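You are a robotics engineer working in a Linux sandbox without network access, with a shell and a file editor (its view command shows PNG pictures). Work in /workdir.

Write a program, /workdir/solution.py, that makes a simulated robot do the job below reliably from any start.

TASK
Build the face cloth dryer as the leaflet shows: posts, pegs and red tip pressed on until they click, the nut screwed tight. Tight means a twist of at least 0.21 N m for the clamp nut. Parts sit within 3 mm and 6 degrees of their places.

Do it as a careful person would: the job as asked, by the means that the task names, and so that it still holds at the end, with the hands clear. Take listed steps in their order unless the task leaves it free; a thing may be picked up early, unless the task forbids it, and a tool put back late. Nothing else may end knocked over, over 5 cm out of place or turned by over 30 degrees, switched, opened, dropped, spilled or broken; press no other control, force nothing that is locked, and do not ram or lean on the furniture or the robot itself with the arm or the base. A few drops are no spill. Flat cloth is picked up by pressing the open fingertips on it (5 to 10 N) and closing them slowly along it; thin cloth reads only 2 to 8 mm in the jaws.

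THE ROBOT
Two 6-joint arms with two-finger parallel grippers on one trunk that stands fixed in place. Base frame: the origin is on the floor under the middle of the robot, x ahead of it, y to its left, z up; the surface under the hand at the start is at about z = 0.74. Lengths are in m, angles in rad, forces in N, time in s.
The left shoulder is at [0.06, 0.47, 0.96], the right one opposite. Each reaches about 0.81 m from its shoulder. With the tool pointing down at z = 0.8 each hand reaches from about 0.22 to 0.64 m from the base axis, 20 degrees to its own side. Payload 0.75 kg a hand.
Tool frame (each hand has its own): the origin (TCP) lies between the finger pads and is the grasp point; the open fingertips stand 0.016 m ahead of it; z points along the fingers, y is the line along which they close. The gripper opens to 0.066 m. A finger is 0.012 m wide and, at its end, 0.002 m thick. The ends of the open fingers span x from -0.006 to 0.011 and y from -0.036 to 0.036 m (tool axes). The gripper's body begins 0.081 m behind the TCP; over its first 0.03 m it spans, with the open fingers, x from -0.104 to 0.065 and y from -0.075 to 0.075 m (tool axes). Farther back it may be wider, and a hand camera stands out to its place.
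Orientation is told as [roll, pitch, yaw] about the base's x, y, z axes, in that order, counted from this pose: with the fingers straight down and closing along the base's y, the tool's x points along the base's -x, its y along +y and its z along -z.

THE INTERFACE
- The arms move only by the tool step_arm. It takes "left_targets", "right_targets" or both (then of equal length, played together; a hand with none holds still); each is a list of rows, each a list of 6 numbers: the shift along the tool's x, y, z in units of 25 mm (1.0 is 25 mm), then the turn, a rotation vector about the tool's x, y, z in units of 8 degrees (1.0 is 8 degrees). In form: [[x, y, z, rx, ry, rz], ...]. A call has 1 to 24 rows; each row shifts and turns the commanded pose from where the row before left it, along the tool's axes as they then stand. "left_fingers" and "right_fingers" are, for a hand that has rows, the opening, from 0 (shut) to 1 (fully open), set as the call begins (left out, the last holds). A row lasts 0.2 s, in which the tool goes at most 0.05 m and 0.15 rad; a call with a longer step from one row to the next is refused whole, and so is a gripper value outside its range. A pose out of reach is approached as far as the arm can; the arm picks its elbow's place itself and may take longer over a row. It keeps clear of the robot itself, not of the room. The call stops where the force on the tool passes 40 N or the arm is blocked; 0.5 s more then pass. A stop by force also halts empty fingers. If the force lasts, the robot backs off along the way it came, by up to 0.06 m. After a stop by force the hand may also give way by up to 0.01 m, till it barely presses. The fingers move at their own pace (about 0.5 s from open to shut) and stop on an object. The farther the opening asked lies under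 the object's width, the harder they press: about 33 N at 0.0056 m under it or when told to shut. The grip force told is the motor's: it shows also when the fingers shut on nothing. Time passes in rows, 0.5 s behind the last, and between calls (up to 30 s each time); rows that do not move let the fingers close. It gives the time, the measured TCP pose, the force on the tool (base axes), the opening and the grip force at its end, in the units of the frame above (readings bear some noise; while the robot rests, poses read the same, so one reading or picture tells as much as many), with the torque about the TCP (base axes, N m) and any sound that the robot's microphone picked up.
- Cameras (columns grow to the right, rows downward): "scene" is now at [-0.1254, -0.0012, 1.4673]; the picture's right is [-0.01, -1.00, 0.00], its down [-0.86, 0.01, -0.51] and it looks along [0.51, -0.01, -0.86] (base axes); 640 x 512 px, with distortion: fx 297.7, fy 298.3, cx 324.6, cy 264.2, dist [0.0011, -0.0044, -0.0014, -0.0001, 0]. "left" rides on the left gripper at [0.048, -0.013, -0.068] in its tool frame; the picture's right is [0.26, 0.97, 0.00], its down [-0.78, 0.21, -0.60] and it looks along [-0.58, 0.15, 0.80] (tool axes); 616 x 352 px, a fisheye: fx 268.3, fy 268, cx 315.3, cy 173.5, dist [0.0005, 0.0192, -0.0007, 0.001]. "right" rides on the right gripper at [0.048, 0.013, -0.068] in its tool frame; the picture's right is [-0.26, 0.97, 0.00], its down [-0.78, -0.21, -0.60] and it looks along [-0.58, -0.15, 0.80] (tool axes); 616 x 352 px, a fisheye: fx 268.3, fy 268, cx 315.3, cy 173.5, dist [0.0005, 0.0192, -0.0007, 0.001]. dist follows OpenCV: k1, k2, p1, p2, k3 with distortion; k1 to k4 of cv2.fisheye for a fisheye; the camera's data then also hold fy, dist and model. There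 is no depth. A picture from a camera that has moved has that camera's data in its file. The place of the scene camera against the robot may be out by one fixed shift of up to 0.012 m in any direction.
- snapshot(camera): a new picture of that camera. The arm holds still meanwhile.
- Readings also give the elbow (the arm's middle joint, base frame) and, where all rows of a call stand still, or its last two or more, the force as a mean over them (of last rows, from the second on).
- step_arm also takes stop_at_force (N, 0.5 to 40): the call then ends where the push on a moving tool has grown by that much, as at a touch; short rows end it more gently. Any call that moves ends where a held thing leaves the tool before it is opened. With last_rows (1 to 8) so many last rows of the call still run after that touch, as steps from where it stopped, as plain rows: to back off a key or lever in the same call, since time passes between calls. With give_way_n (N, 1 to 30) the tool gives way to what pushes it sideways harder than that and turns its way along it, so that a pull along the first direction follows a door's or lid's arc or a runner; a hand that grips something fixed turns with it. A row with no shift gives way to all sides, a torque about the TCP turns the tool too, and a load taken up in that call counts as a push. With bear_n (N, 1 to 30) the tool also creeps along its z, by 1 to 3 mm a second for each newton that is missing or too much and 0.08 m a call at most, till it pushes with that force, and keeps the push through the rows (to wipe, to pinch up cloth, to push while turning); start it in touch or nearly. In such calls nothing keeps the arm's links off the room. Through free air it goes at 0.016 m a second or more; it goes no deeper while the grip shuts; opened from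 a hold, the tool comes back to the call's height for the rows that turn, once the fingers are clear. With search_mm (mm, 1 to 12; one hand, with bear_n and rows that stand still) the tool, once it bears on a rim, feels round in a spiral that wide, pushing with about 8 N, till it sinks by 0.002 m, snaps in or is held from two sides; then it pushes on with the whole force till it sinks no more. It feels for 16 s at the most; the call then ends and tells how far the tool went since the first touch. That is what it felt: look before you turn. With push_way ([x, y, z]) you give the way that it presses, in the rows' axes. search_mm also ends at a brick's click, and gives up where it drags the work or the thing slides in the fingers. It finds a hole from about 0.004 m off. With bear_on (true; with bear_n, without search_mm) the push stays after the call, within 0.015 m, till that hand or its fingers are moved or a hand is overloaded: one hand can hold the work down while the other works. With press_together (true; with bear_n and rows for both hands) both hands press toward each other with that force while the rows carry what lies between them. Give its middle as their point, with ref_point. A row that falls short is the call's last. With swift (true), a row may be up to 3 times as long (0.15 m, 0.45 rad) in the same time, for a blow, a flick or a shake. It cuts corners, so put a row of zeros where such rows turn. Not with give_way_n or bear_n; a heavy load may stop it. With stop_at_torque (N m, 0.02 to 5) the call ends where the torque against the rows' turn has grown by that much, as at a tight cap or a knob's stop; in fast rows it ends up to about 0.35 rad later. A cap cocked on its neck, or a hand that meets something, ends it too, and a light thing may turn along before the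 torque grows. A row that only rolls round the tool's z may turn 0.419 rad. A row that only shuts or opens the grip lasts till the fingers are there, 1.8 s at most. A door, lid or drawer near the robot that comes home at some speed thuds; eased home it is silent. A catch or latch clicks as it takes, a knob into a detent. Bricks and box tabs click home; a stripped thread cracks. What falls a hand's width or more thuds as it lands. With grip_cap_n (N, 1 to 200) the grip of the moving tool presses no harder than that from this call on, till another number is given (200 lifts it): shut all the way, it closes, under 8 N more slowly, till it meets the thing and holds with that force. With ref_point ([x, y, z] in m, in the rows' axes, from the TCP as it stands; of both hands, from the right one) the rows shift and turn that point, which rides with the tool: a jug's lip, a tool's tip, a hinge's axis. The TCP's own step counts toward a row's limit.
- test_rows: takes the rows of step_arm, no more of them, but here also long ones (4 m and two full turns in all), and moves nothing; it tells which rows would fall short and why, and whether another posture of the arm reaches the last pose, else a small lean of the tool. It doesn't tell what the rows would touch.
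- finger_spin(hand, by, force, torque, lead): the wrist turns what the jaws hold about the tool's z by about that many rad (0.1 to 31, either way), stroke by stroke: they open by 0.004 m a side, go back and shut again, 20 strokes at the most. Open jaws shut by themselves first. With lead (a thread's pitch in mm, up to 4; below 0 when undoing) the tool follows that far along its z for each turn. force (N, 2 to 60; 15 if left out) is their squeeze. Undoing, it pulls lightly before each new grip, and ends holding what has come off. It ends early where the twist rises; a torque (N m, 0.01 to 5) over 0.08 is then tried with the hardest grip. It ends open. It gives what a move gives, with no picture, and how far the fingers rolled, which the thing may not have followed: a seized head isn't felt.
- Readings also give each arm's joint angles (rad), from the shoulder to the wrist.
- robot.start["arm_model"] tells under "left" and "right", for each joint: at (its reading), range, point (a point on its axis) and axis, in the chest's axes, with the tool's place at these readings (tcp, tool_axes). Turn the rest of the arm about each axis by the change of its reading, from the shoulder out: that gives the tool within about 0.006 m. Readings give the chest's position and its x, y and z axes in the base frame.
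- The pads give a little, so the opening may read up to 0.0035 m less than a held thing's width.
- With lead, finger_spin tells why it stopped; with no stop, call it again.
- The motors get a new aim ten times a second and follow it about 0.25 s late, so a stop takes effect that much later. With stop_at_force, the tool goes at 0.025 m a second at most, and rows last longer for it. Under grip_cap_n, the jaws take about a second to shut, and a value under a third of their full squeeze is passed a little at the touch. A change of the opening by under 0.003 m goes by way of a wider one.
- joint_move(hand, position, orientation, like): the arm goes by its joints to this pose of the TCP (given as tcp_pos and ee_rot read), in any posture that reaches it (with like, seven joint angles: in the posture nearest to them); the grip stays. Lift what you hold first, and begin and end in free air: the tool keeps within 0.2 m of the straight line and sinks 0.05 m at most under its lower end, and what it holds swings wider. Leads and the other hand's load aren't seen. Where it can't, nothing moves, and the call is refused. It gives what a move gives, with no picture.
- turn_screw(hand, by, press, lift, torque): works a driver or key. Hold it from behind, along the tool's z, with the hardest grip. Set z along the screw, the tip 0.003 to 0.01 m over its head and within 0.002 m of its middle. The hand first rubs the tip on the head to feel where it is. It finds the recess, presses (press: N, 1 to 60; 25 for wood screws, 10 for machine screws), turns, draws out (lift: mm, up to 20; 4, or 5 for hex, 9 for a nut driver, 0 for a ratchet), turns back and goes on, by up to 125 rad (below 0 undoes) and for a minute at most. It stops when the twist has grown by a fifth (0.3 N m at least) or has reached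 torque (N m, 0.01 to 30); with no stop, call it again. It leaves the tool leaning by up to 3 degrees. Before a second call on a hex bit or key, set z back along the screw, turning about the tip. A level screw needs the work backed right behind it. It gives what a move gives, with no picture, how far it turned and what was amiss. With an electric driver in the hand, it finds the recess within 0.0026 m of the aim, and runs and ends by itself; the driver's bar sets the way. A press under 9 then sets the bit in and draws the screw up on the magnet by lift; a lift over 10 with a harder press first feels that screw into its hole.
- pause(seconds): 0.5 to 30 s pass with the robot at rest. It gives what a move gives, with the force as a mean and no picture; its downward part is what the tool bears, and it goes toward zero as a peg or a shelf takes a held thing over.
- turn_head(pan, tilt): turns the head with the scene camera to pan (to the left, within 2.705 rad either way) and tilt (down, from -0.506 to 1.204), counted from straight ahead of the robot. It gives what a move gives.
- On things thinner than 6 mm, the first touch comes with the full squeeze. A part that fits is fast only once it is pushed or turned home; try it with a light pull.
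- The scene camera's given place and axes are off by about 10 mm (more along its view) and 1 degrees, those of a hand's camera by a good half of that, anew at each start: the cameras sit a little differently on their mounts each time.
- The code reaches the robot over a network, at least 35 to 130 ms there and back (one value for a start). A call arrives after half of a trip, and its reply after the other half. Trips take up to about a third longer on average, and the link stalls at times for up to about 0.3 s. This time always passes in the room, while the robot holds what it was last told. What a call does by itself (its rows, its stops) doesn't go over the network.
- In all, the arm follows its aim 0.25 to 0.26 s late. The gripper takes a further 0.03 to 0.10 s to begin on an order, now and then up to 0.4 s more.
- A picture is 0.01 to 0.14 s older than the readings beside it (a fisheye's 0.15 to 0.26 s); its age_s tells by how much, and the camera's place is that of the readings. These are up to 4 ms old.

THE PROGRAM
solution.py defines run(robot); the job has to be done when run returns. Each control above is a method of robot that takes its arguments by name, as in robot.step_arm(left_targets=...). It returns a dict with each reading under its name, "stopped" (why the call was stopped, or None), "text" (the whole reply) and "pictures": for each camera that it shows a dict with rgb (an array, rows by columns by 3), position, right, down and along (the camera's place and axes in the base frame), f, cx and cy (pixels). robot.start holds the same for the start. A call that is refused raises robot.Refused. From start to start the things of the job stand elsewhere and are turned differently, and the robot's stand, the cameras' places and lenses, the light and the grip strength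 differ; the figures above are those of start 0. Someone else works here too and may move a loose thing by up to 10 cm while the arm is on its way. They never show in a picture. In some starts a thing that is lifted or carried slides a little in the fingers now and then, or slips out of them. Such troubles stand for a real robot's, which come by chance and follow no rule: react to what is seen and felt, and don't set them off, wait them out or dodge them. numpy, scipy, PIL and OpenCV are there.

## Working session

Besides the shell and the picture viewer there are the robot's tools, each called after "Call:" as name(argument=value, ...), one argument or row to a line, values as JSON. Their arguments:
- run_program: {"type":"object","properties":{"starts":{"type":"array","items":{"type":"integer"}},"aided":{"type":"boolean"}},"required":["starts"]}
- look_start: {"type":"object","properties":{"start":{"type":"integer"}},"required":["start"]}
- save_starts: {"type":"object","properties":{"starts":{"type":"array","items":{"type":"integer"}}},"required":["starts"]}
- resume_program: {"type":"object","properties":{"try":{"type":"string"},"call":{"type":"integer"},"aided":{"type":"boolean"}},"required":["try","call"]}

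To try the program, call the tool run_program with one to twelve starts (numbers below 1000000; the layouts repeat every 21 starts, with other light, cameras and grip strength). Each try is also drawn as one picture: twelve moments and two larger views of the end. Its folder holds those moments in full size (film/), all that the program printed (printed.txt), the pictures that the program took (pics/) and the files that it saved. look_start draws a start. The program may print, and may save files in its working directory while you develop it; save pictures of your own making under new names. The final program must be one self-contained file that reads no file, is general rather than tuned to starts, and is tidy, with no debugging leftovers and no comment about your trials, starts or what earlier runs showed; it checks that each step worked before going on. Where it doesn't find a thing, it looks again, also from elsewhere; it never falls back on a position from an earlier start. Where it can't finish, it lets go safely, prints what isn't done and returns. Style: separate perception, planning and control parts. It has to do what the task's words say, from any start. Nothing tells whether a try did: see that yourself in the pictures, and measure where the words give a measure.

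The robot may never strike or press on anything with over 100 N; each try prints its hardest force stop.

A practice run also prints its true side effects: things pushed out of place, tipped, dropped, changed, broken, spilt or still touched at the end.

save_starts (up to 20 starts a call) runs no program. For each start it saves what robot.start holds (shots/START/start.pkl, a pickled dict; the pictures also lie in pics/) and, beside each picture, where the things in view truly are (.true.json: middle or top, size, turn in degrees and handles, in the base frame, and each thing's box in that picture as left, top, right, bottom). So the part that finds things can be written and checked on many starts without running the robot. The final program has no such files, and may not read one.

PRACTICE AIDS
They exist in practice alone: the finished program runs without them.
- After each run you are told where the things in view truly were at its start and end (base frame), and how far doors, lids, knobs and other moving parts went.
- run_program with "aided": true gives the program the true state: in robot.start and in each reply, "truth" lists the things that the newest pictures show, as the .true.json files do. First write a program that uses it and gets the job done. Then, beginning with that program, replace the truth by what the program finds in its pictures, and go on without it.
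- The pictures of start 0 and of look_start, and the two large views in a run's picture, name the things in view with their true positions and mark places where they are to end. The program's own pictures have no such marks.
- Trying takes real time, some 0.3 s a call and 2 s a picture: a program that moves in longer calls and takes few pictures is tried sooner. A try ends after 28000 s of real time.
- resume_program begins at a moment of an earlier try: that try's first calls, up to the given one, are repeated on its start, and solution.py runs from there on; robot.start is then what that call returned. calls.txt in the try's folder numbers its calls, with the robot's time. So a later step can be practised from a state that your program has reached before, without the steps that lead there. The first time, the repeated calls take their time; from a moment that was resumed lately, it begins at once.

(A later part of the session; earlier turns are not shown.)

```bash
cd /workdir/dev; cat core.py harness.py ed.py t95.py rs.py; cat fake.py
```

```text
"""dev: executes the src modules in one namespace"""
import glob,sys,os,pickle,time
sys.path.insert(0,'/workdir/dev')
from view import shots,mosaic,crop
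from lib0 import load,Log,extra
for _f in sorted(glob.glob('/workdir/src/[a-z]_*.py')): exec(compile(open(_f).read(),_f,'exec'))
np.set_printoptions(precision=3,suppress=True,linewidth=200)
def tcp_of(r,h):
    a=r[h+'_ee_rot']; return frame(rz(a[2])@ry(a[1])@rx(a[0])@np.diag([-1.,1,-1]),r[h+'_tcp_pos'])
def q_of(r,h,ch):
    s=-1 if h=='left' else 1
    return ch.nearest(tcp_of(r,h),np.array(r[h+'_joint angles'])[[0,1,3,4,5,6]]*[s,1,1,s,1,s])
def rigs_of(start):
    R={h:Rig(inv(tcp_of(start,h))@camera_frame(start['pictures'][h]),Chain((.06,y,.96))) for h,y in (('left',.47),('right',-.47))}
    R['scene']=Rig(camera_frame(start['pictures']['scene'])); return R
def pic_of(s,R):
    h=s['cam']
    return Picture(s['pic'],R[h]) if h=='scene' else Picture(s['pic'],R[h],q_of(s['r'],h,R[h].chain),s['r'][h+'_opening'])
def draw(pic,bodies,z=1,box=None,gamma=.8,fingers=False,others=()):
    a=[Edges(pic,b.shape,b.pose,in_the_way(pic,b,list(bodies)+list(others))).pixels for b in bodies if b.pose is not None]
    if fingers: a+=[Edges(pic,FINGER,pic.tool@f,known=pic.in_lens).pixels for f in finger_frames(pic.opening)]
    a=np.vstack(a+[np.zeros((0,2))])
    if box=='auto' and len(a): box=(*np.maximum(a.min(0).astype(int)-10,0),*(a.max(0).astype(int)+11))
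    if box is None or box=='auto': box=(0,0,*pic.size)
    x0,y0,x1,y1=box; im=(255*(pic.rgb[y0:y1,x0:x1]/255.)**gamma).astype(np.uint8)
    if z>20: z=z/max(im.shape)
    im=cv2.resize(im,None,fx=z,fy=z,interpolation=cv2.INTER_CUBIC)
    for u in a: cv2.circle(im,tuple((((u-[x0,y0]+.5)*z-.5)*16).astype(int).tolist()),8 if z<1.6 else 14,(255,0,255),-1,cv2.LINE_AA,4)
    return im
def darkmask(P):
    m=np.mean([cv2.morphologyEx((cv2.blur(p.rgb.max(2),(3,3))<0.42*np.percentile(p.rgb.max(2),75)).astype(np.uint8),cv2.MORPH_OPEN,np.ones((11,11),np.uint8)) for p in P],0)>.6
    m=cv2.dilate(m.astype(np.uint8),np.ones((9,9),np.uint8))==0
    for p in P: p.clear=p.in_lens&m
def table_white(P):
    f=np.vstack([cv2.blur(p.rgb,(3,3))[p.clear][::5] for p in P]).astype(float)+4; c=np.log(f[:,[0,2]]/f[:,1:2])
    k=(np.abs(c-[-.05,-.12])<[.3,.2]).all(1)&(f[:,1]>70); return np.median(f[k],0)
def defaults(f):
    import inspect; return {k:float(v.default) for k,v in inspect.signature(f).parameters.items()}
def dims(build,par,groups,free=None,iters=(3,2,1.5,1.2,1.2),psig=2.):
    """groups: list of dict(T=pose, obs=[(pic, A, B)], cov); the shape's pose in a picture is A@T@B"""
    par=dict(par); free=free or list(par); p0=dict(par); nf=len(free)
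    for g in groups: g.setdefault('T0',g['T'])
    for rng in iters:
        sh=build(**par); alt=[]
        for k in free:
            for e in (0.02,-0.02,0.005,-0.005):
                s2=build(**{**par,k:par[k]+e})
                if len(s2.centre)==len(sh.centre): break
            alt.append((s2,e))
        Js=[];offs=[];ws=[]; N=nf+6*len(groups)
        for v,g in enumerate(groups):
            for pic,A,B,known,bl in g['obs']:
                T=A@g['T']@B; E=Edges(pic,sh,T,bl,known=known)
                if len(E)<5: continue
                off,w=pic.find_edges(E.pixels,E.normals,rng); J=np.zeros((len(E),N))
                J[:,nf+6*v:nf+6*v+6]=E.response((A@g['T'])[:3,3])@np.kron(np.eye(2),A[:3,:3]); eye=apply(inv(T),pic.pose[:3,3])
                for j,(s2,e) in enumerate(alt):
                    c=((apply(T,s2.edges_from(eye)[0][E.index])-E.points)*E.gradient).sum(1)/e; J[:,j]=np.where(np.abs(c)>30,0,c)
                Js.append(J);offs.append(off);ws.append(w)
        J=np.vstack(Js);off=np.concatenate(offs);w=np.concatenate(ws); x=np.zeros(N)
        P=block_diag(np.eye(nf)/psig**2,*[np.linalg.inv(g['cov']) for g in groups]); d=np.r_[[par[k]-p0[k] for k in free],np.concatenate([offset(g['T'],g['T0']) for g in groups])]
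        for it in range(6):
            r=off-J@x; ww=w/(1+(r/(rng*.35))**2); H=J.T@(J*ww[:,None])+P; x=np.linalg.solve(H,J.T@(ww*off)-P@d)
        for j,k in enumerate(free): par[k]+=x[j]
        for v,g in enumerate(groups): g['T']=nudge(g['T'],x[nf+6*v:nf+6*v+6])
    sd=np.sqrt(np.diag(np.linalg.inv(H)))*0.4
    print(build.__name__,', '.join('%s=%.2f'%(k,par[k])+('(%.1f)'%sd[j] if sd[j]>.15 else '') for j,k in enumerate(free)),'| mad %.2f'%np.median(np.abs(r[w>.5])))
    return par
def rigs0(start):
    R=rigs_of(start)
    for h,(e,w) in pickle.load(open('/workdir/dev/rig0.pkl','rb')).items(): R[h].errors=e; R[h].white=w
    return R
"""dev: runs the Builder with logging, checkpoints and resume"""
import sys; sys.path.insert(0,'/workdir/dev')
import os; os.environ['OPENBLAS_NUM_THREADS']='1'
import core, traceback
from core import *
cv2.setNumThreads(1)
class Counter(Log):
    n=0; B=None
    def __getattr__(s,name):
        f=Log.__getattr__(s,name)
        def g(**k):
            s.n+=1; r=f(**k)
            if s.B: pickle.dump((s.n,[(v.aim,v.aim_known) for v in s.B.servos.values()]),s._a); s._a.flush()
            return r
        return g
def state(B):
    W=B.world; parts=[p for ps in W.parts.values() for p in ps]
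    return dict(parts=[(p.name,p.pose,parts.index(p.parent) if p.parent else None,p.seat,p.failures) for p in parts],flags=(W.surveyed,W.foot_placed),bias=[list(B.link.biases[h]) for h in W.hands],
        fix=[b.pose for b in (W.table,W.board,W.rack,W.leaflet)],edge=W.front_edge,
        hands=[(h.rig.nominal_mount,h.rig.chain.shoulder,h.rig.errors,h.rig.white,parts.index(h.load) if h.load else None,h.grip,h.width,B.servos[h].aim,B.servos[h].aim_known,h.joints,h.opening) for h in W.hands])
def restore(B,S):
    W=B.world; parts=[p for ps in W.parts.values() for p in ps]
    for p,(n,T,par,seat,f) in zip(parts,S['parts']): p.pose,p.parent,p.seat,p.failures=T,None if par is None else parts[par],seat,f
    for b,T in zip((W.table,W.board,W.rack,W.leaflet),S['fix']): b.pose=T
    W.set_table(W.table.pose); W.surveyed,W.foot_placed=S.get('flags',(True,True))
    for h,b in zip(W.hands,S.get('bias',[])): B.link.biases[h]=list(b)
    for h,x in zip(W.hands,S['hands']):
        h.rig.nominal_mount,h.rig.chain.shoulder,h.rig.errors,h.rig.white,l,h.grip,h.width,B.servos[h].aim,B.servos[h].aim_known,h.joints,h.opening=x; h.load=None if l is None else parts[l]
        B.scout.lenses[h].refresh()
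class Fake:
    Refused=Exception
    def __init__(s,start): s.start=start
def offline(d,tag):
    S=pickle.load(open(f'{d}/ck_{tag}.pkl','rb')); B=Builder(Fake(S['start'])); restore(B,S); return B
def begin(robot,ck=None):
    robot=Counter(robot); out=open('notes.txt','w',buffering=1)
    core.note=lambda *w:print('[%d %.0fs %.0fc]'%(robot.n,robot.last['time'],time.process_time()),*w,file=out)
    core.print=lambda *w,**k:core.note('!!',*w)
    S=ck and pickle.load(open(ck,'rb'))
    if S: robot.start=S['start']; robot.n=S['n']
    open('n0','w').write(str(robot.n)); B=Builder(robot)
    if S: restore(B,S)
    robot.B=B; robot._a=open('aims.pkl','wb')
    def save(tag): pickle.dump(dict(state(B),start=robot.start,n=robot.n),open(f'ck_{tag}.pkl','wb')); core.note('CHECK',tag)
    B.save=save; fits=open('fits.pkl','wb'); m=B.scout.measure
    def measure(pictures,doubts,**k):
        before=state(B); r=m(pictures,doubts,**k); parts=[p for ps in B.world.parts.values() for p in ps]
        pickle.dump(dict(n=robot.n,before=before,after=state(B),doubts={parts.index(b.members[0]):c for b,c in doubts.items()},groups={parts.index(b.members[0]):([parts.index(m) for m in b.members],b.pose) for b in doubts if b not in parts},k=k,pics=[([h.rig for h in B.world.hands].index(p.rig),p.joints_read,p.opening,p.jitter) for p in pictures],r=r),fits); fits.flush(); return r
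    B.scout.measure=measure
    return B
class Halt(Exception): pass
def stages(robot,ck=None,until=None,limit=2600,skip=(),few=False):
    """run the job from a checkpoint, saving one after each step"""
    B=begin(robot,ck); W=B.world; step=B.next_step; core.STEPS[:]=[s for s in STEPS if s[0] not in skip]
    if few:
        core.STEPS[5]=('arm','hub',STEPS[5][2][::3]); o=W.open_steps
        W.open_steps=lambda:[(n,q) for n,p in o() for q in [[x for x in p if n!='peg' or x[0].parent]] if q]
    def next_step():
        if B.link.reading['time']>limit: raise Halt('time')
        name='survey' if not W.surveyed else 'foot' if not W.foot_placed else W.open_steps()[0][0] if W.open_steps() else None
        try: r=step()
        except Trouble: B.save('trouble%d'%B.link.robot.n); raise
        if name:
            tag=name.replace(' ','')+(str(sum(p.parent is not None for p in W.parts[name])) if name not in ('survey','foot') else ''); B.save(tag)
            if tag==until: raise Halt('until')
        return r
    B.next_step=next_step
    try: B.build()
    except Halt as e: core.note('HALT',e)
    except Exception: core.note(traceback.format_exc()); print(traceback.format_exc()[-200:])
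    print('open:',[(n,len(p)) for n,p in W.open_steps()][:2])
    return B
def sub(p,*pairs):
    p='/workdir/src/'+p if '/' not in p else p
    s=open(p).read()
    for a,b in pairs:
        if isinstance(a,tuple): i=s.index(a[0]); a=s[i:s.index(a[1],i)] if a[1] else s[i:]
        assert s.count(a)==1,(p,a[:60],s.count(a)); s=s.replace(a,b)
    open(p,'w').write(s)
from harness import *
def probe(B,part):
    W=B.world; P=B.planner; kind=part.kind
    print(part.name,part.middle,'axes',part.pose[:3,:3].round(2).tolist(),'leaflet',W.leaflet.pose[:3,3],np.degrees(np.arctan2(*W.leaflet.pose[1::-1,0])).round())
    for h in W.hands:
        tools,widths,costs,_=kind.approaches; T=part.pose@tools
        q,s0=h.postures(T); q,s=h.postures(T,raised(T,P.LIFT),T@shift(z=-P.HOVER))
        up=apply_each(T,EZ*-.14)[:,2]>W.height+.04
        live=np.flatnonzero(np.isfinite(s)&up); print(' ',h.name,'dist %.3f'%np.linalg.norm((part.middle-h.shoulder)[:2]),'reach',(np.isfinite(s0)&up).sum(),'trips',len(live),'best %.2f'%P.pickings(h,part).costs.min())
        if len(live):
            rooms={b.name+str(i):gripper_room(T[live],widths[live]+4.6*MM,[b]) for i,b in enumerate(W.obstacles(part))}
            rooms={k:v for k,v in rooms.items() if v.min()<1*MM}; ok=np.ones(len(live),bool)
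            print('    clear of',{k:int((v>.6*MM).sum()) for k,v in rooms.items()},'all',(np.min(list(rooms.values()),0)>.6*MM).sum() if rooms else '', 'links',(h.link_room(q[live],W.obstacles(*W.loose()),5*MM)>0).sum())
if __name__=='__main__':
    B=offline('/workdir/runs/027_start1','trouble634')
    for p in B.world.parts['arm']:
        if not p.parent: probe(B,p)
    for s,name,at in ((10,'arm',(.73,-.22)),(12,'peg',(.75,-.55))):
        B=offline('/workdir/v','w%d'%s); probe(B,min([p for p in B.world.parts[name] if p.pose is not None],key=lambda p:np.linalg.norm(p.middle[:2]-at)))
"""rs.py BATCH : short digest of each run of a batch"""
import sys,glob,re
for d in sorted(glob.glob('/workdir/runs/%s*'%sys.argv[1])):
    L=open(d+'/notes.txt').read().splitlines(); out=[]; hov=0; meets=0; t0=0
    for l in L:
        m=re.match(r'\[(\d+) (\d+)s (\d+)c\] (.*)',l)
        if not m: out.append('\n   '+l[:150]); continue
        n,t,c,x=m.groups(); x=x.strip()
        hov+=x.startswith('hover'); meets+=x.startswith('meet')
        if x.startswith('CHECK') and 'trouble' not in x:
            out.append('%s:%d%s%s'%(x[6:].replace('post',''),int(t)-t0,'/h%d'%hov if hov>1 else '','/m%d'%meets if meets else '')); hov=meets=0; t0=int(t)
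        elif x.startswith('!!') or x.startswith('HALT') or 'Traceback' in x: out.append('\n   [%s %ss] %s\n  '%(n,t,x[:130].replace('trying again: ','')))
        elif re.search('thud|pop|crack|force|blocked',x): out.append('<%s %s>'%(n,' '.join(re.findall('thud|pop|crack|force|blocked',x))))
        elif x.startswith('twist'): out.append('tw'+x.split()[1][:4])
    print('==',d.split('/')[-1],' '.join(out))
"""fake.py RUN [few]: replays a logged survey, then drives the real control code on a crude contact-free robot"""
from harness import *
class Sim:
    class Refused(Exception): pass
    def __init__(s,d): s.L=load(d); s.start=s.L[0][2]; s.i=1; s.live=False; s.t=0; s.rng=np.random.default_rng(1); s.width=0; s.strokes=0
    def go_live(s,B):
        s.live=True; s.B=B; s.q={h.name:h.joints.copy() for h in B.world.hands}; s.aim={h.name:B.servos[h].aim.copy() for h in B.world.hands}; s.op={h.name:h.opening for h in B.world.hands}; s.H={h.name:h for h in B.world.hands}
        for h in B.world.hands: B.link.biases[h]=[np.zeros(3)]
    def band(s,h,q):
        sv=s.B.servos[s.H[h]]; return sv.dead_band(q)-sv.learnt+np.array([1,-2,3,1,-1,1])*1e-3
    def move(s,h,aim,noise):
        s.aim[h]=aim; d,u=s.band(h,s.q[h]); s.q[h]=np.clip(s.q[h],aim+noise-u,aim+noise-d)
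    def reply(s,**k):
        r=dict(stopped=None,text='',time=s.t); r.update(k)
        for h,H in s.H.items():
            T=H.rig.chain.tool(s.q[h]); r.update({h+'_tcp_pos':T[:3,3],h+'_ee_rot':Rotation.from_matrix(T[:3,:3]@UPRIGHT).as_euler('xyz'),h+'_opening':s.op[h],h+'_joint angles':np.insert(s.q[h]*mirror(h),2,0),h+'_wrist_torque':[0,0,0]})
        return r
    def __getattr__(s,name):
        def f(**k):
            if not s.live:
                n,_,r=s.L[s.i]; s.i+=1; assert n==name,(n,name); return r
            noise=s.rng.normal(size=6)*1.5e-3
            if name=='joint_move':
                h=k['hand']; s.t+=.8; s.move(h,np.delete(k['like'],2)*mirror(h),noise); return s.reply()
            h='left' if 'left_targets' in k else 'right'; rows=np.array(k[h+'_targets']); ch=s.H[h].rig.chain; stopped=None
            assert len(rows)<=24 and np.isfinite(rows).all()
            if 'stop_at_torque' in k:
                s.strokes+=1
                if s.strokes>2: rows=rows[:2]; stopped='torque'
            for r in rows:
                assert np.linalg.norm(r[:3])*.025<=.05 and np.linalg.norm(r[3:])*8*DEG<=(.15 if np.any(r[:5]) else .419),r
                s.move(h,ch.nearest(ch.tool(s.aim[h])@frame(rot(r[3:]*8*DEG),r[:3]*.025),s.aim[h]),noise)
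            if h+'_fingers' in k: s.op[h]=k[h+'_fingers']*.066 or s.width
            s.t+=.6+.2*len(rows); return s.reply(stopped=stopped,heard='snap' if len(rows)==12 and s.B.near_home() else None)
        return f
if __name__=='__main__':
    os.chdir('/tmp'); R=Sim(glob.glob('/workdir/runs/%s*'%sys.argv[1])[0]); B=Builder(R); W=B.world; out=open('/workdir/v/fake.txt','w',buffering=1)
    core.note=lambda *w:print('[%.0fs]'%R.t,*w,file=out); core.print=lambda *w:core.note('!!',*w); core.extra=lambda r:None
    B.scout._search=lambda *a:None; B.scout.survey(); W.surveyed=True; R.go_live(B); print('missing',[p.name for p in B.scout.missing()])
    scene=B.scout.overview; B.link.scene_picture=lambda rig:scene; B.link.picture=lambda h:None; Joining.pictures=lambda s:[None]; B.scout.measure=lambda p,d,**k:[.9]*len(d)
    c=B.close_on
    def close_on(hand,part,g,w,*a): R.width=w; return c(hand,part,g,w,*a)
    B.close_on=close_on; J=[None]; i0=Joining.__init__
    def init(s,*a): i0(s,*a); J[0]=s
    Joining.__init__=init; B.near_home=lambda:J[0] and J[0].kind.clicks and J[0].astray()[2]<6*MM
    def check(s): s.part.pose=s.home
    tg=Screwing.tighten; Screwing.tighten=lambda s:tg(s) or True; B.scout.measure_crown=lambda p:together(W.above(W.parts["threaded post"][0]))
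    Joining.check=check; Joining.inside=True
    if len(sys.argv)>2:
        core.STEPS[5]=('arm','hub',STEPS[5][2][::3]); o=W.open_steps
        W.open_steps=lambda:[(n,q) for n,p in o() for q in [[x for x in p if n!='peg' or x[0].parent]] if q]
    B.PATIENCE=4; B.scout.search_missing('dish'); B.build(); print(R.t,[(n,len(p)) for n,p in W.open_steps()])
```

```bash
cd /workdir; cat src/c_shapes.py; sed -n 1,30p src/a_geometry.py; grep -n "note(\|fmt(\|extra(" src/[a-h]*.py
```

```text
# ======================================================================
# Shapes of the parts, of their trays and of the gripper (in mm)
# ======================================================================

def foot_shape(thick=8.7, dome=12, boss=14.87, hole=14.15):
    s = Shape(1.5, symmetry=6)
    s.cylinder(boss, dome, 36, 0.3)
    s.opening(hexagon(hole), 36)
    s.solid([[*p, z] for radius, z in ((85, 0), (85, thick), (22, dome)) for p in regular(28, radius)])
    s.spacing = 4
    s.cylinder(85, 0, thick, 0.5, filled=False)
    return s.done()


def dish_shape():
    s = Shape(2, symmetry=0)
    s.cylinder(20.2, 5.6, 18)
    s.circle(15.5, 18, 1, hole=True)
    s.spacing = 4
    s.circle(66.5, 0, -1)
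    s.circle(70, 18, 1)
    s.circle(67, 18, 1, hole=True)
    s.solid([[*p, z] for p in regular(28, 66.5) for z in (0, 5.6)])
    ring = regular(20, 1.0)
    for a, b in zip(ring, np.roll(ring, -1, 0)):
        s.solid([[*(p * r), z] for p in (a, b) for r, z in ((64.5, 0), (66.5, 0), (67.9, 18), (70, 18))])
    return s.done()


def coupler_shape(flange=4.8, body=13.5, hole=13.4, low=12.3):
    s = Shape(1.2, symmetry=6)
    s.cylinder(18, 0, flange, 0.4)
    s.cylinder(body, flange, 38, 0.4)
    s.opening(hexagon(hole), 38)
    s.opening(hexagon(low), 0, -1)
    return s.done()


def hub_shape(face=20, boss=14, hole=14.3, out=28, long=11.25, wide=10.2):
    s = Shape(1.5, symmetry=6)
    s.cylinder(boss, face, 36)
    s.opening(hexagon(hole), 36)
    for k in range(6):
        s.opening(rectangle(out - long / 2, out + long / 2, -wide / 2, wide / 2), face, at=frame(rz(k * np.pi / 3)))
    s.spacing = 2.5
    s.cylinder(42, 0, face)
    return s.done()


def cover_shape(disc=2.7, cap=18.3, hole=4.5):
    s = Shape(1.5, symmetry=0)
    s.cylinder(cap, disc, 16)
    s.circle(hole, 16, 1, hole=True)
    s.spacing = 2.5
    s.cylinder(40, 0, disc)
    return s.done()


def nut_shape(r=15.5, h=13.2, hole=4.2, collar=9.75, under=3.6, sink=4.8):
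    s = Shape(1.2, symmetry=0)
    s.cylinder(r, under, h)
    s.cylinder(collar, 0, under, rims=(-1,))
    s.circle(hole, h, 1, hole=True)
    s.circle(sink, 0, -1, hole=True)
    return s.done()


def tip_shape(r=8.5, h=15.4, f=0.2, sink=4.7):
    s = Shape(1.0, symmetry=0)
    s.cylinder(r, 0, h, f)
    s.circle(sink, 0, -1, hole=True)
    return s.done()


def arm_shape(h=9.7, w=8.6, tw=9.75, tl=10.85, td=15.9, pr=3.3, ph=10.9, px=94.4, end=99.8, start=5.2, f=0.2, c=1.0, t=1.0, pf=0.7):
    s = Shape(1.2, spine=frame(ry(np.pi / 2), np.array([end - start, 0, h]) / 2 * MM))
    s.spigot(lambda inset: rectangle(inset - tl / 2, tl / 2 - inset, inset - tw / 2, tw / 2 - inset), 0, -td, c, t)
    s.cylinder(pr, h, h + ph, pf, rims=(1,), at=shift(px))
    s.spacing = 2.5
    s.prism(rectangle(-start, end, -w / 2, w / 2), 0, h, f)
    return s.done()


def peg_shape(xb=15.9, top=27.9, L=63.6, w=10.3, jo=4.5, ji=0.2, to=7.8, ti=5.1, mi=2.0, mo=6.15, ch=13.7, r=7.5, f=0.1, sink=3.9):
    s = Shape(1.3, spine=shift(xb * MM, 0, (top - L / 2) * MM))
    s.cylinder(r, 0, ch, f)
    s.circle(sink, 0, -1, hole=True)
    s.block(6, xb - 4, -3, 3, 2, ch - 2)
    s.spacing = 1.8
    for side in (1, -1):
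        sections = ((top - L, ji, jo), (top - L / 2, mi, mo), (top, ti, to))
        s.loft([(z, rectangle(*sorted([side * a, side * b]), -w / 2, w / 2)) for z, a, b in sections], at=shift(xb))
    return s.done()


def short_post_shape(lb=22, lt=16, ab=14, at=12, body=19, c=1.5, t=1.5, L=133):
    s = Shape(1.5, symmetry=6)
    s.spigot(lambda inset: hexagon(ab - 2 * inset), lb, 0, c, t)
    s.spigot(lambda inset: hexagon(at - 2 * inset), L - lt, L, c, t)
    s.spacing = 2.5
    s.prism(hexagon(body), lb, L - lt)
    return s.done()


def threaded_post_shape(lb=16, ab=13, zh=91.6, zt=126, af=14, r=3.9, body=19, c=1.4, t=1.4, L=162):
    s = Shape(1.5, symmetry=6)
    s.spigot(lambda inset: hexagon(ab - 2 * inset), lb, 0, c, t)
    s.spigot(lambda inset: hexagon(af - 2 * inset), zh, zt, c, t)
    s.cylinder(r, zt, L, 1, rims=(1,))
    s.spacing = 2.5
    s.prism(hexagon(body), lb, zh)
    return s.done()


def rack_shape():
    s = Shape(3)
    for k in range(6):
        for y in (0, -186):
            s.prism(rectangle(-9.85, 9.85, -9.85, 9.85), 0, 15, at=shift(52 * k, y))
            s.opening(rectangle(-5.7, 5.7, -5.7, 5.7), 15, at=shift(52 * k, y))
        s.prism(rectangle(-7.8, 7.8, -2.8, 2.8), 0, 15, at=shift(52 * k, -85))
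    s.spacing = 5
    s.prism(rectangle(-29, 288, -243.8, 23.9), -8, 0)
    return s.done()


def board_shape(x0=114, x1=205, y0=234.3, y1=34.8, half=11.8, high=15):
    s = Shape(3)
    for y in (0, -60):
        s.prism(rectangle(-half, half, -half, half), 0, high, at=shift(0, y))
    s.spacing = 5
    s.prism(rectangle(-x0, x1, -y0, y1), -8, 0)
    return s.done()


def leaflet_shape(half=210.5, high=260, ridge=148, deep=175):
    """A card folded like a tent, with the middle of its front's lower edge at the origin."""
    s = Shape(6)
    s.prism(np.array([[0, 0], [deep, 0], [ridge, high]]), -half, half, at=frame(rx(np.pi / 2)))
    return s.done()


def slab_shape(*bounds):
    s = Shape(10)
    s.prism(rectangle(*bounds[:4]), *bounds[4:])
    return s.done()


def palm_shape():
    """All of the gripper behind the fingers: rail, camera, body and motor."""
    s = Shape(10)
    s.prism(rectangle(-30, 22, -77, 77), -100, -73)
    s.block(20, 62, -23, 23, -93, -68)
    s.block(-40, 30, -32, 32, -200, -100)
    s.block(-115, -36, -24, 24, -142, -95)
    return s.done()


def finger_shape(zt=16.6, a0=-1.6, a1=8.3, a2=0.07, a3=1.4, d0=-19.2, d1=17.6, d2=5, d3=22.8):
    """The finger on the tool's +y side, with its tip's inner face at y = 0."""
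    s = Shape(1.0)
    s.loft([(-31, rectangle(d0, d1, d2, d3)), (zt, rectangle(a0, a1, a2, a3))], rims=(1,))
    s.solid([[x, y, z] for z, xs, ys in ((-31, (-19.3, 17), (5, 22.8)), (-55, (-28, 20), (7, 29)),
                                         (-73, (-25, 20), (5, 32))) for x in xs for y in ys])
    bump = np.vstack([regular(12, 10.0) + [19, -48], [[17, -30]]])
    s.solid([[x, y, z] for x, z in bump for y in (6, 23 if z > -35 else 27.5)])
    return s.done()


FINGER = finger_shape()
FINGER_SKINS = FINGER.skins(3 * MM)
PALM = palm_shape()
LINK = slab_shape(-40, 40, -40, 40, -30, 330)


def finger_frames(opening):
    return shift(y=opening / 2), shift(y=-opening / 2) @ np.diag([1.0, -1, 1, 1])
from contextlib import contextmanager
from functools import cached_property
from itertools import islice, product

import cv2
import numpy as np
from scipy.linalg import block_diag
from scipy.ndimage import binary_dilation
from scipy.optimize import least_squares
from scipy.sparse.csgraph import dijkstra
from scipy.spatial import ConvexHull, cKDTree
from scipy.spatial.transform import Rotation
from scipy.stats import theilslopes

MM = 1e-3
DEG = np.pi / 180
EX, EY, EZ = np.eye(3)


# ======================================================================
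# Geometry: rigid frames are 4 x 4 matrices
# ======================================================================

def unit(v):
    v = np.asarray(v, float)
    return v / np.maximum(np.linalg.norm(v, axis=-1, keepdims=True), 1e-12)


def rot(vector):
    """The rotation matrix of a rotation vector."""
```

```bash
cd /workdir/dev; time python t95.py; cat ../src/b_kinematics.py | head -50; cat t97.py; cat mock.py
```

```text
arm [0.686 0.105 0.746] axes [[0.17, -0.02, -0.98], [-0.99, -0.0, -0.17], [0.0, 1.0, -0.02]] leaflet [ 0.663 -0.265  0.744] -0.0
  left dist 0.724 reach 21 trips 21 best 2.21
    clear of {'table0': 2, 'board4': 8} all 2 links 21
  right dist 0.850 reach 0 trips 0 best inf
arm [ 0.726 -0.224  0.745] axes [[0.5, -0.02, -0.87], [-0.87, -0.0, -0.5], [0.0, 1.0, -0.02]] leaflet [ 0.842 -0.265  0.744] -9.0
  left dist 0.962 reach 0 trips 0 best inf
  right dist 0.710 reach 39 trips 39 best inf
    clear of {'table0': 1, 'rack5': 8, 'arm14': 27, 'arm15': 30, 'peg21': 20, 'peg22': 35, 'peg23': 38} all 0 links 38
peg [ 0.749 -0.548  0.745] axes [[-0.98, -0.12, 0.18], [0.18, 0.02, 0.98], [-0.12, 0.99, 0.0]] leaflet [ 0.83  -0.326  0.744] 8.0
  left dist 1.229 reach 0 trips 0 best inf
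  right dist 0.693 reach 63 trips 63 best inf
    clear of {'table0': 0, 'wall2': 60, 'rack5': 59, 'peg22': 55} all 0 links 63


# ======================================================================
# Kinematics of one arm
# ======================================================================

def _turns(axis, angles):
    """Rotations about a coordinate axis (1 is y, 2 is z), one for each angle."""
    i, j = ((2, 0), (0, 1))[axis - 1]
    R = np.zeros((len(angles), 3, 3))
    R[:, axis, axis] = 1
    R[:, i, i] = R[:, j, j] = np.cos(angles)
    R[:, j, i] = np.sin(angles)
    R[:, i, j] = -R[:, j, i]
    return R


class Chain:
    """Waist, shoulder, elbow, forearm roll, wrist pitch and wrist roll."""

    UPPER = np.array([0.05955, 0.0, 0.3])
    FORE, HAND = 0.2997, 0.1995
    LOW = np.array([-3.05, -1.81, 0.035, -3.05, -1.83, -3.05])
    HIGH = np.array([3.05, 1.22, 3.10, 3.05, 2.19, 3.05])

    def __init__(self, shoulder):
        self.shoulder = np.array(shoulder, float)

    def links(self, q):
        """Elbows, wrists and tool frames for rows of joint angles."""
        q = np.atleast_2d(q)
        R = _turns(2, q[:, 0]) @ _turns(1, q[:, 1])
        elbow = self.shoulder + R @ self.UPPER
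        R = R @ _turns(1, q[:, 2])
        wrist = elbow + R[:, :, 2] * self.FORE
        T = np.tile(np.eye(4), (len(q), 1, 1))
        T[:, :3, :3] = R @ _turns(2, q[:, 3]) @ _turns(1, q[:, 4]) @ _turns(2, q[:, 5])
        T[:, :3, 3] = wrist + T[:, :3, 2] * self.HAND
        return elbow, wrist, T

    def tool(self, q):
        return self.links(q)[2][0]

    def jacobian(self, q, point):
        """How a point that rides with the tool, and the tool's turn, follow the joints; in base axes."""
        elbow, wrist, T = (x[0] for x in self.links(q))
        side, fore = rz(q[0])[:, 1], unit(wrist - elbow)
        axes = np.array([EZ, side, side, fore, rot(fore * q[3]) @ side, T[:3, 2]])
        pivots = np.array([self.shoulder, self.shoulder, elbow, wrist, wrist, wrist])
        return np.vstack([np.cross(axes, point - pivots).T, axes.T])
from harness import *
def topview(B,extra=(),z=520):
    W=B.world; im=np.full((int(.75*z),int(1.35*z),3),230,np.uint8)
    px=lambda p:np.c_[(.68-p[:,1])*z,(.95-p[:,0])*z].astype(np.int32)
    C=dict(wood=(190,150,100),teal=(0,140,130),yellow=(220,190,0),white=(255,255,255),dark=(50,50,50),red=(220,0,0))
    cv2.polylines(im,[px(apply(W.table.pose,np.array([[0,1.2,0],[0,0,0],[.8,0,0]])))],False,(0,0,0))
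    for b in list(W.things())+list(extra):
        for c in sorted(b.shape.corners,key=lambda c:c[:,2].max()):
            H=cv2.convexHull(px(apply(b.pose,c))); cv2.fillPoly(im,[H],(255,0,255) if b in extra else C.get(b.colour,(150,150,150))); cv2.polylines(im,[H],True,(90,90,90))
    for h in W.hands:
        for r in (.68,.74): cv2.circle(im,tuple(px(h.shoulder[None])[0].tolist()),int(r*z),(0,0,255))
    return im
if __name__=='__main__':
    mosaic([topview(offline('/workdir/v','w%s'%s)) for s in sys.argv[1:]],2,'/workdir/v/a.png',sys.argv[1:])
"""kinematic mock: mock.py START... ; log in /workdir/v/mock_N.txt"""
from harness import *
def mocked(s,tag='w',d='/workdir/v'):
    B=offline(d,'%s%s'%(tag,s)); W=B.world; T=[0]; B.T=T; B.worst=[]
    B.width=0
    def put(sv,q):
        h=sv.hand; h.joints=q
        if h.load: h.load.pose=h.tool@inv(h.grip)
    for sv in B.servos.values():
        sv.dead_band=lambda q:np.zeros((2,6)); sv.forget_aim(); sv.aim_known=True
        def play(aims,opening=None,sv=sv,**k):
            h=sv.hand; way=np.vstack([np.linspace(a,b,int(np.abs(b-a)@h.SWEEP/.006)+2) for a,b in zip([sv.aim]+list(aims),aims)])
            if opening is not None: h.opening=opening
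            ob=[b for b in W.obstacles(h.load,h.other.load,B.target)+h.other.bodies()]
            tools=h.tools(way); r=h.link_room(way,ob,gripper_room(tools,h.opening,ob))
            if r.min()<-.5*MM:
                i=r.argmin(); who=[b.name for b in ob if h.link_room(way[i:i+1],[b],gripper_room(tools[i:i+1],h.opening,[b]))[0]<-.5*MM]; core.note('## HIT',h.name,who,'%.1f'%(r.min()/MM)); B.worst.append(who[0])
            if not np.isfinite(h.strain(way)).all(): core.note('## STRAIN',h.name,way[~np.isfinite(h.strain(way))][0])
            T[0]+=.6+.2*sum(max(1,np.abs(b-a).max()/.135) for a,b in zip([sv.aim]+list(aims),aims)); sv.aim=aims[-1]; put(sv,aims[-1])
        def jump(aim,sv=sv): play([aim],sv=sv); sv.aim_known=True; return True
        def fingers(o,sv=sv,**k): sv.hand.opening=o or B.width; T[0]+=1.2
        def press(*a,**k): T[0]+=1
        def roll(a,step=.4,sv=sv,**k):
            sv._play([sv.aim+[0,0,0,0,0,a]]); return 'torque' if k else None
        sv._play,sv._jump,sv.fingers,sv.press,sv.roll=play,jump,fingers,press,roll
    def push(J,h,f):
        J.servo.line(J.tool_at(max(h-4*MM,0))); T[0]+=2; B.link.clicks+=h<4*MM and J.kind.clicks
    core.Joining.push=push; B.link.reading={h+'_wrist_torque':0 for h in ('left','right')}
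    B.target=None; c=B.close_on
    def close_on(hand,part,g,w,*a): B.width,B.target=w,part; return c(hand,part,g,w,*a)
    B.close_on=close_on
    def picture(h): T[0]+=.3
    B.link.picture=picture; B.scout.measure=lambda p,d,**k:[.9]*len(d); B.scout.search_missing=lambda *a:None
    return B
if __name__=='__main__':
  for s in sys.argv[1:]:
    out=open('/workdir/v/mock_%s.txt'%s,'w',buffering=1); B=mocked(s); W=B.world; t0=time.process_time(); tr=[]; B.PATIENCE=3
    core.note=lambda *w:print('[%.0fs %.0fc]'%(B.T[0],time.process_time()-t0),*w,file=out)
    def pr(*w): core.note('!!',*w); tr.append(str(w[-1])); pickle.dump(dict(state(B),start=B.link.robot.start,n=0),open('/workdir/v/ck_t%s.pkl'%s,'wb'))
    core.print=pr
    try: B.build()
    except Exception: core.note(traceback.format_exc()); tr.append(traceback.format_exc()[-200:])
    txt=open('/workdir/v/mock_%s.txt'%s).read()
    print(s,'%.0fs %.0fc'%(B.T[0],time.process_time()-t0),'open',[(n,len(p)) for n,p in W.open_steps()][:1],'meets',txt.count('meet '),'looks',txt.count('look '),'hits',B.worst,sorted(set(tr)),flush=True)
real	0m7.264s
user	0m7.113s
sys	0m0.126s
```

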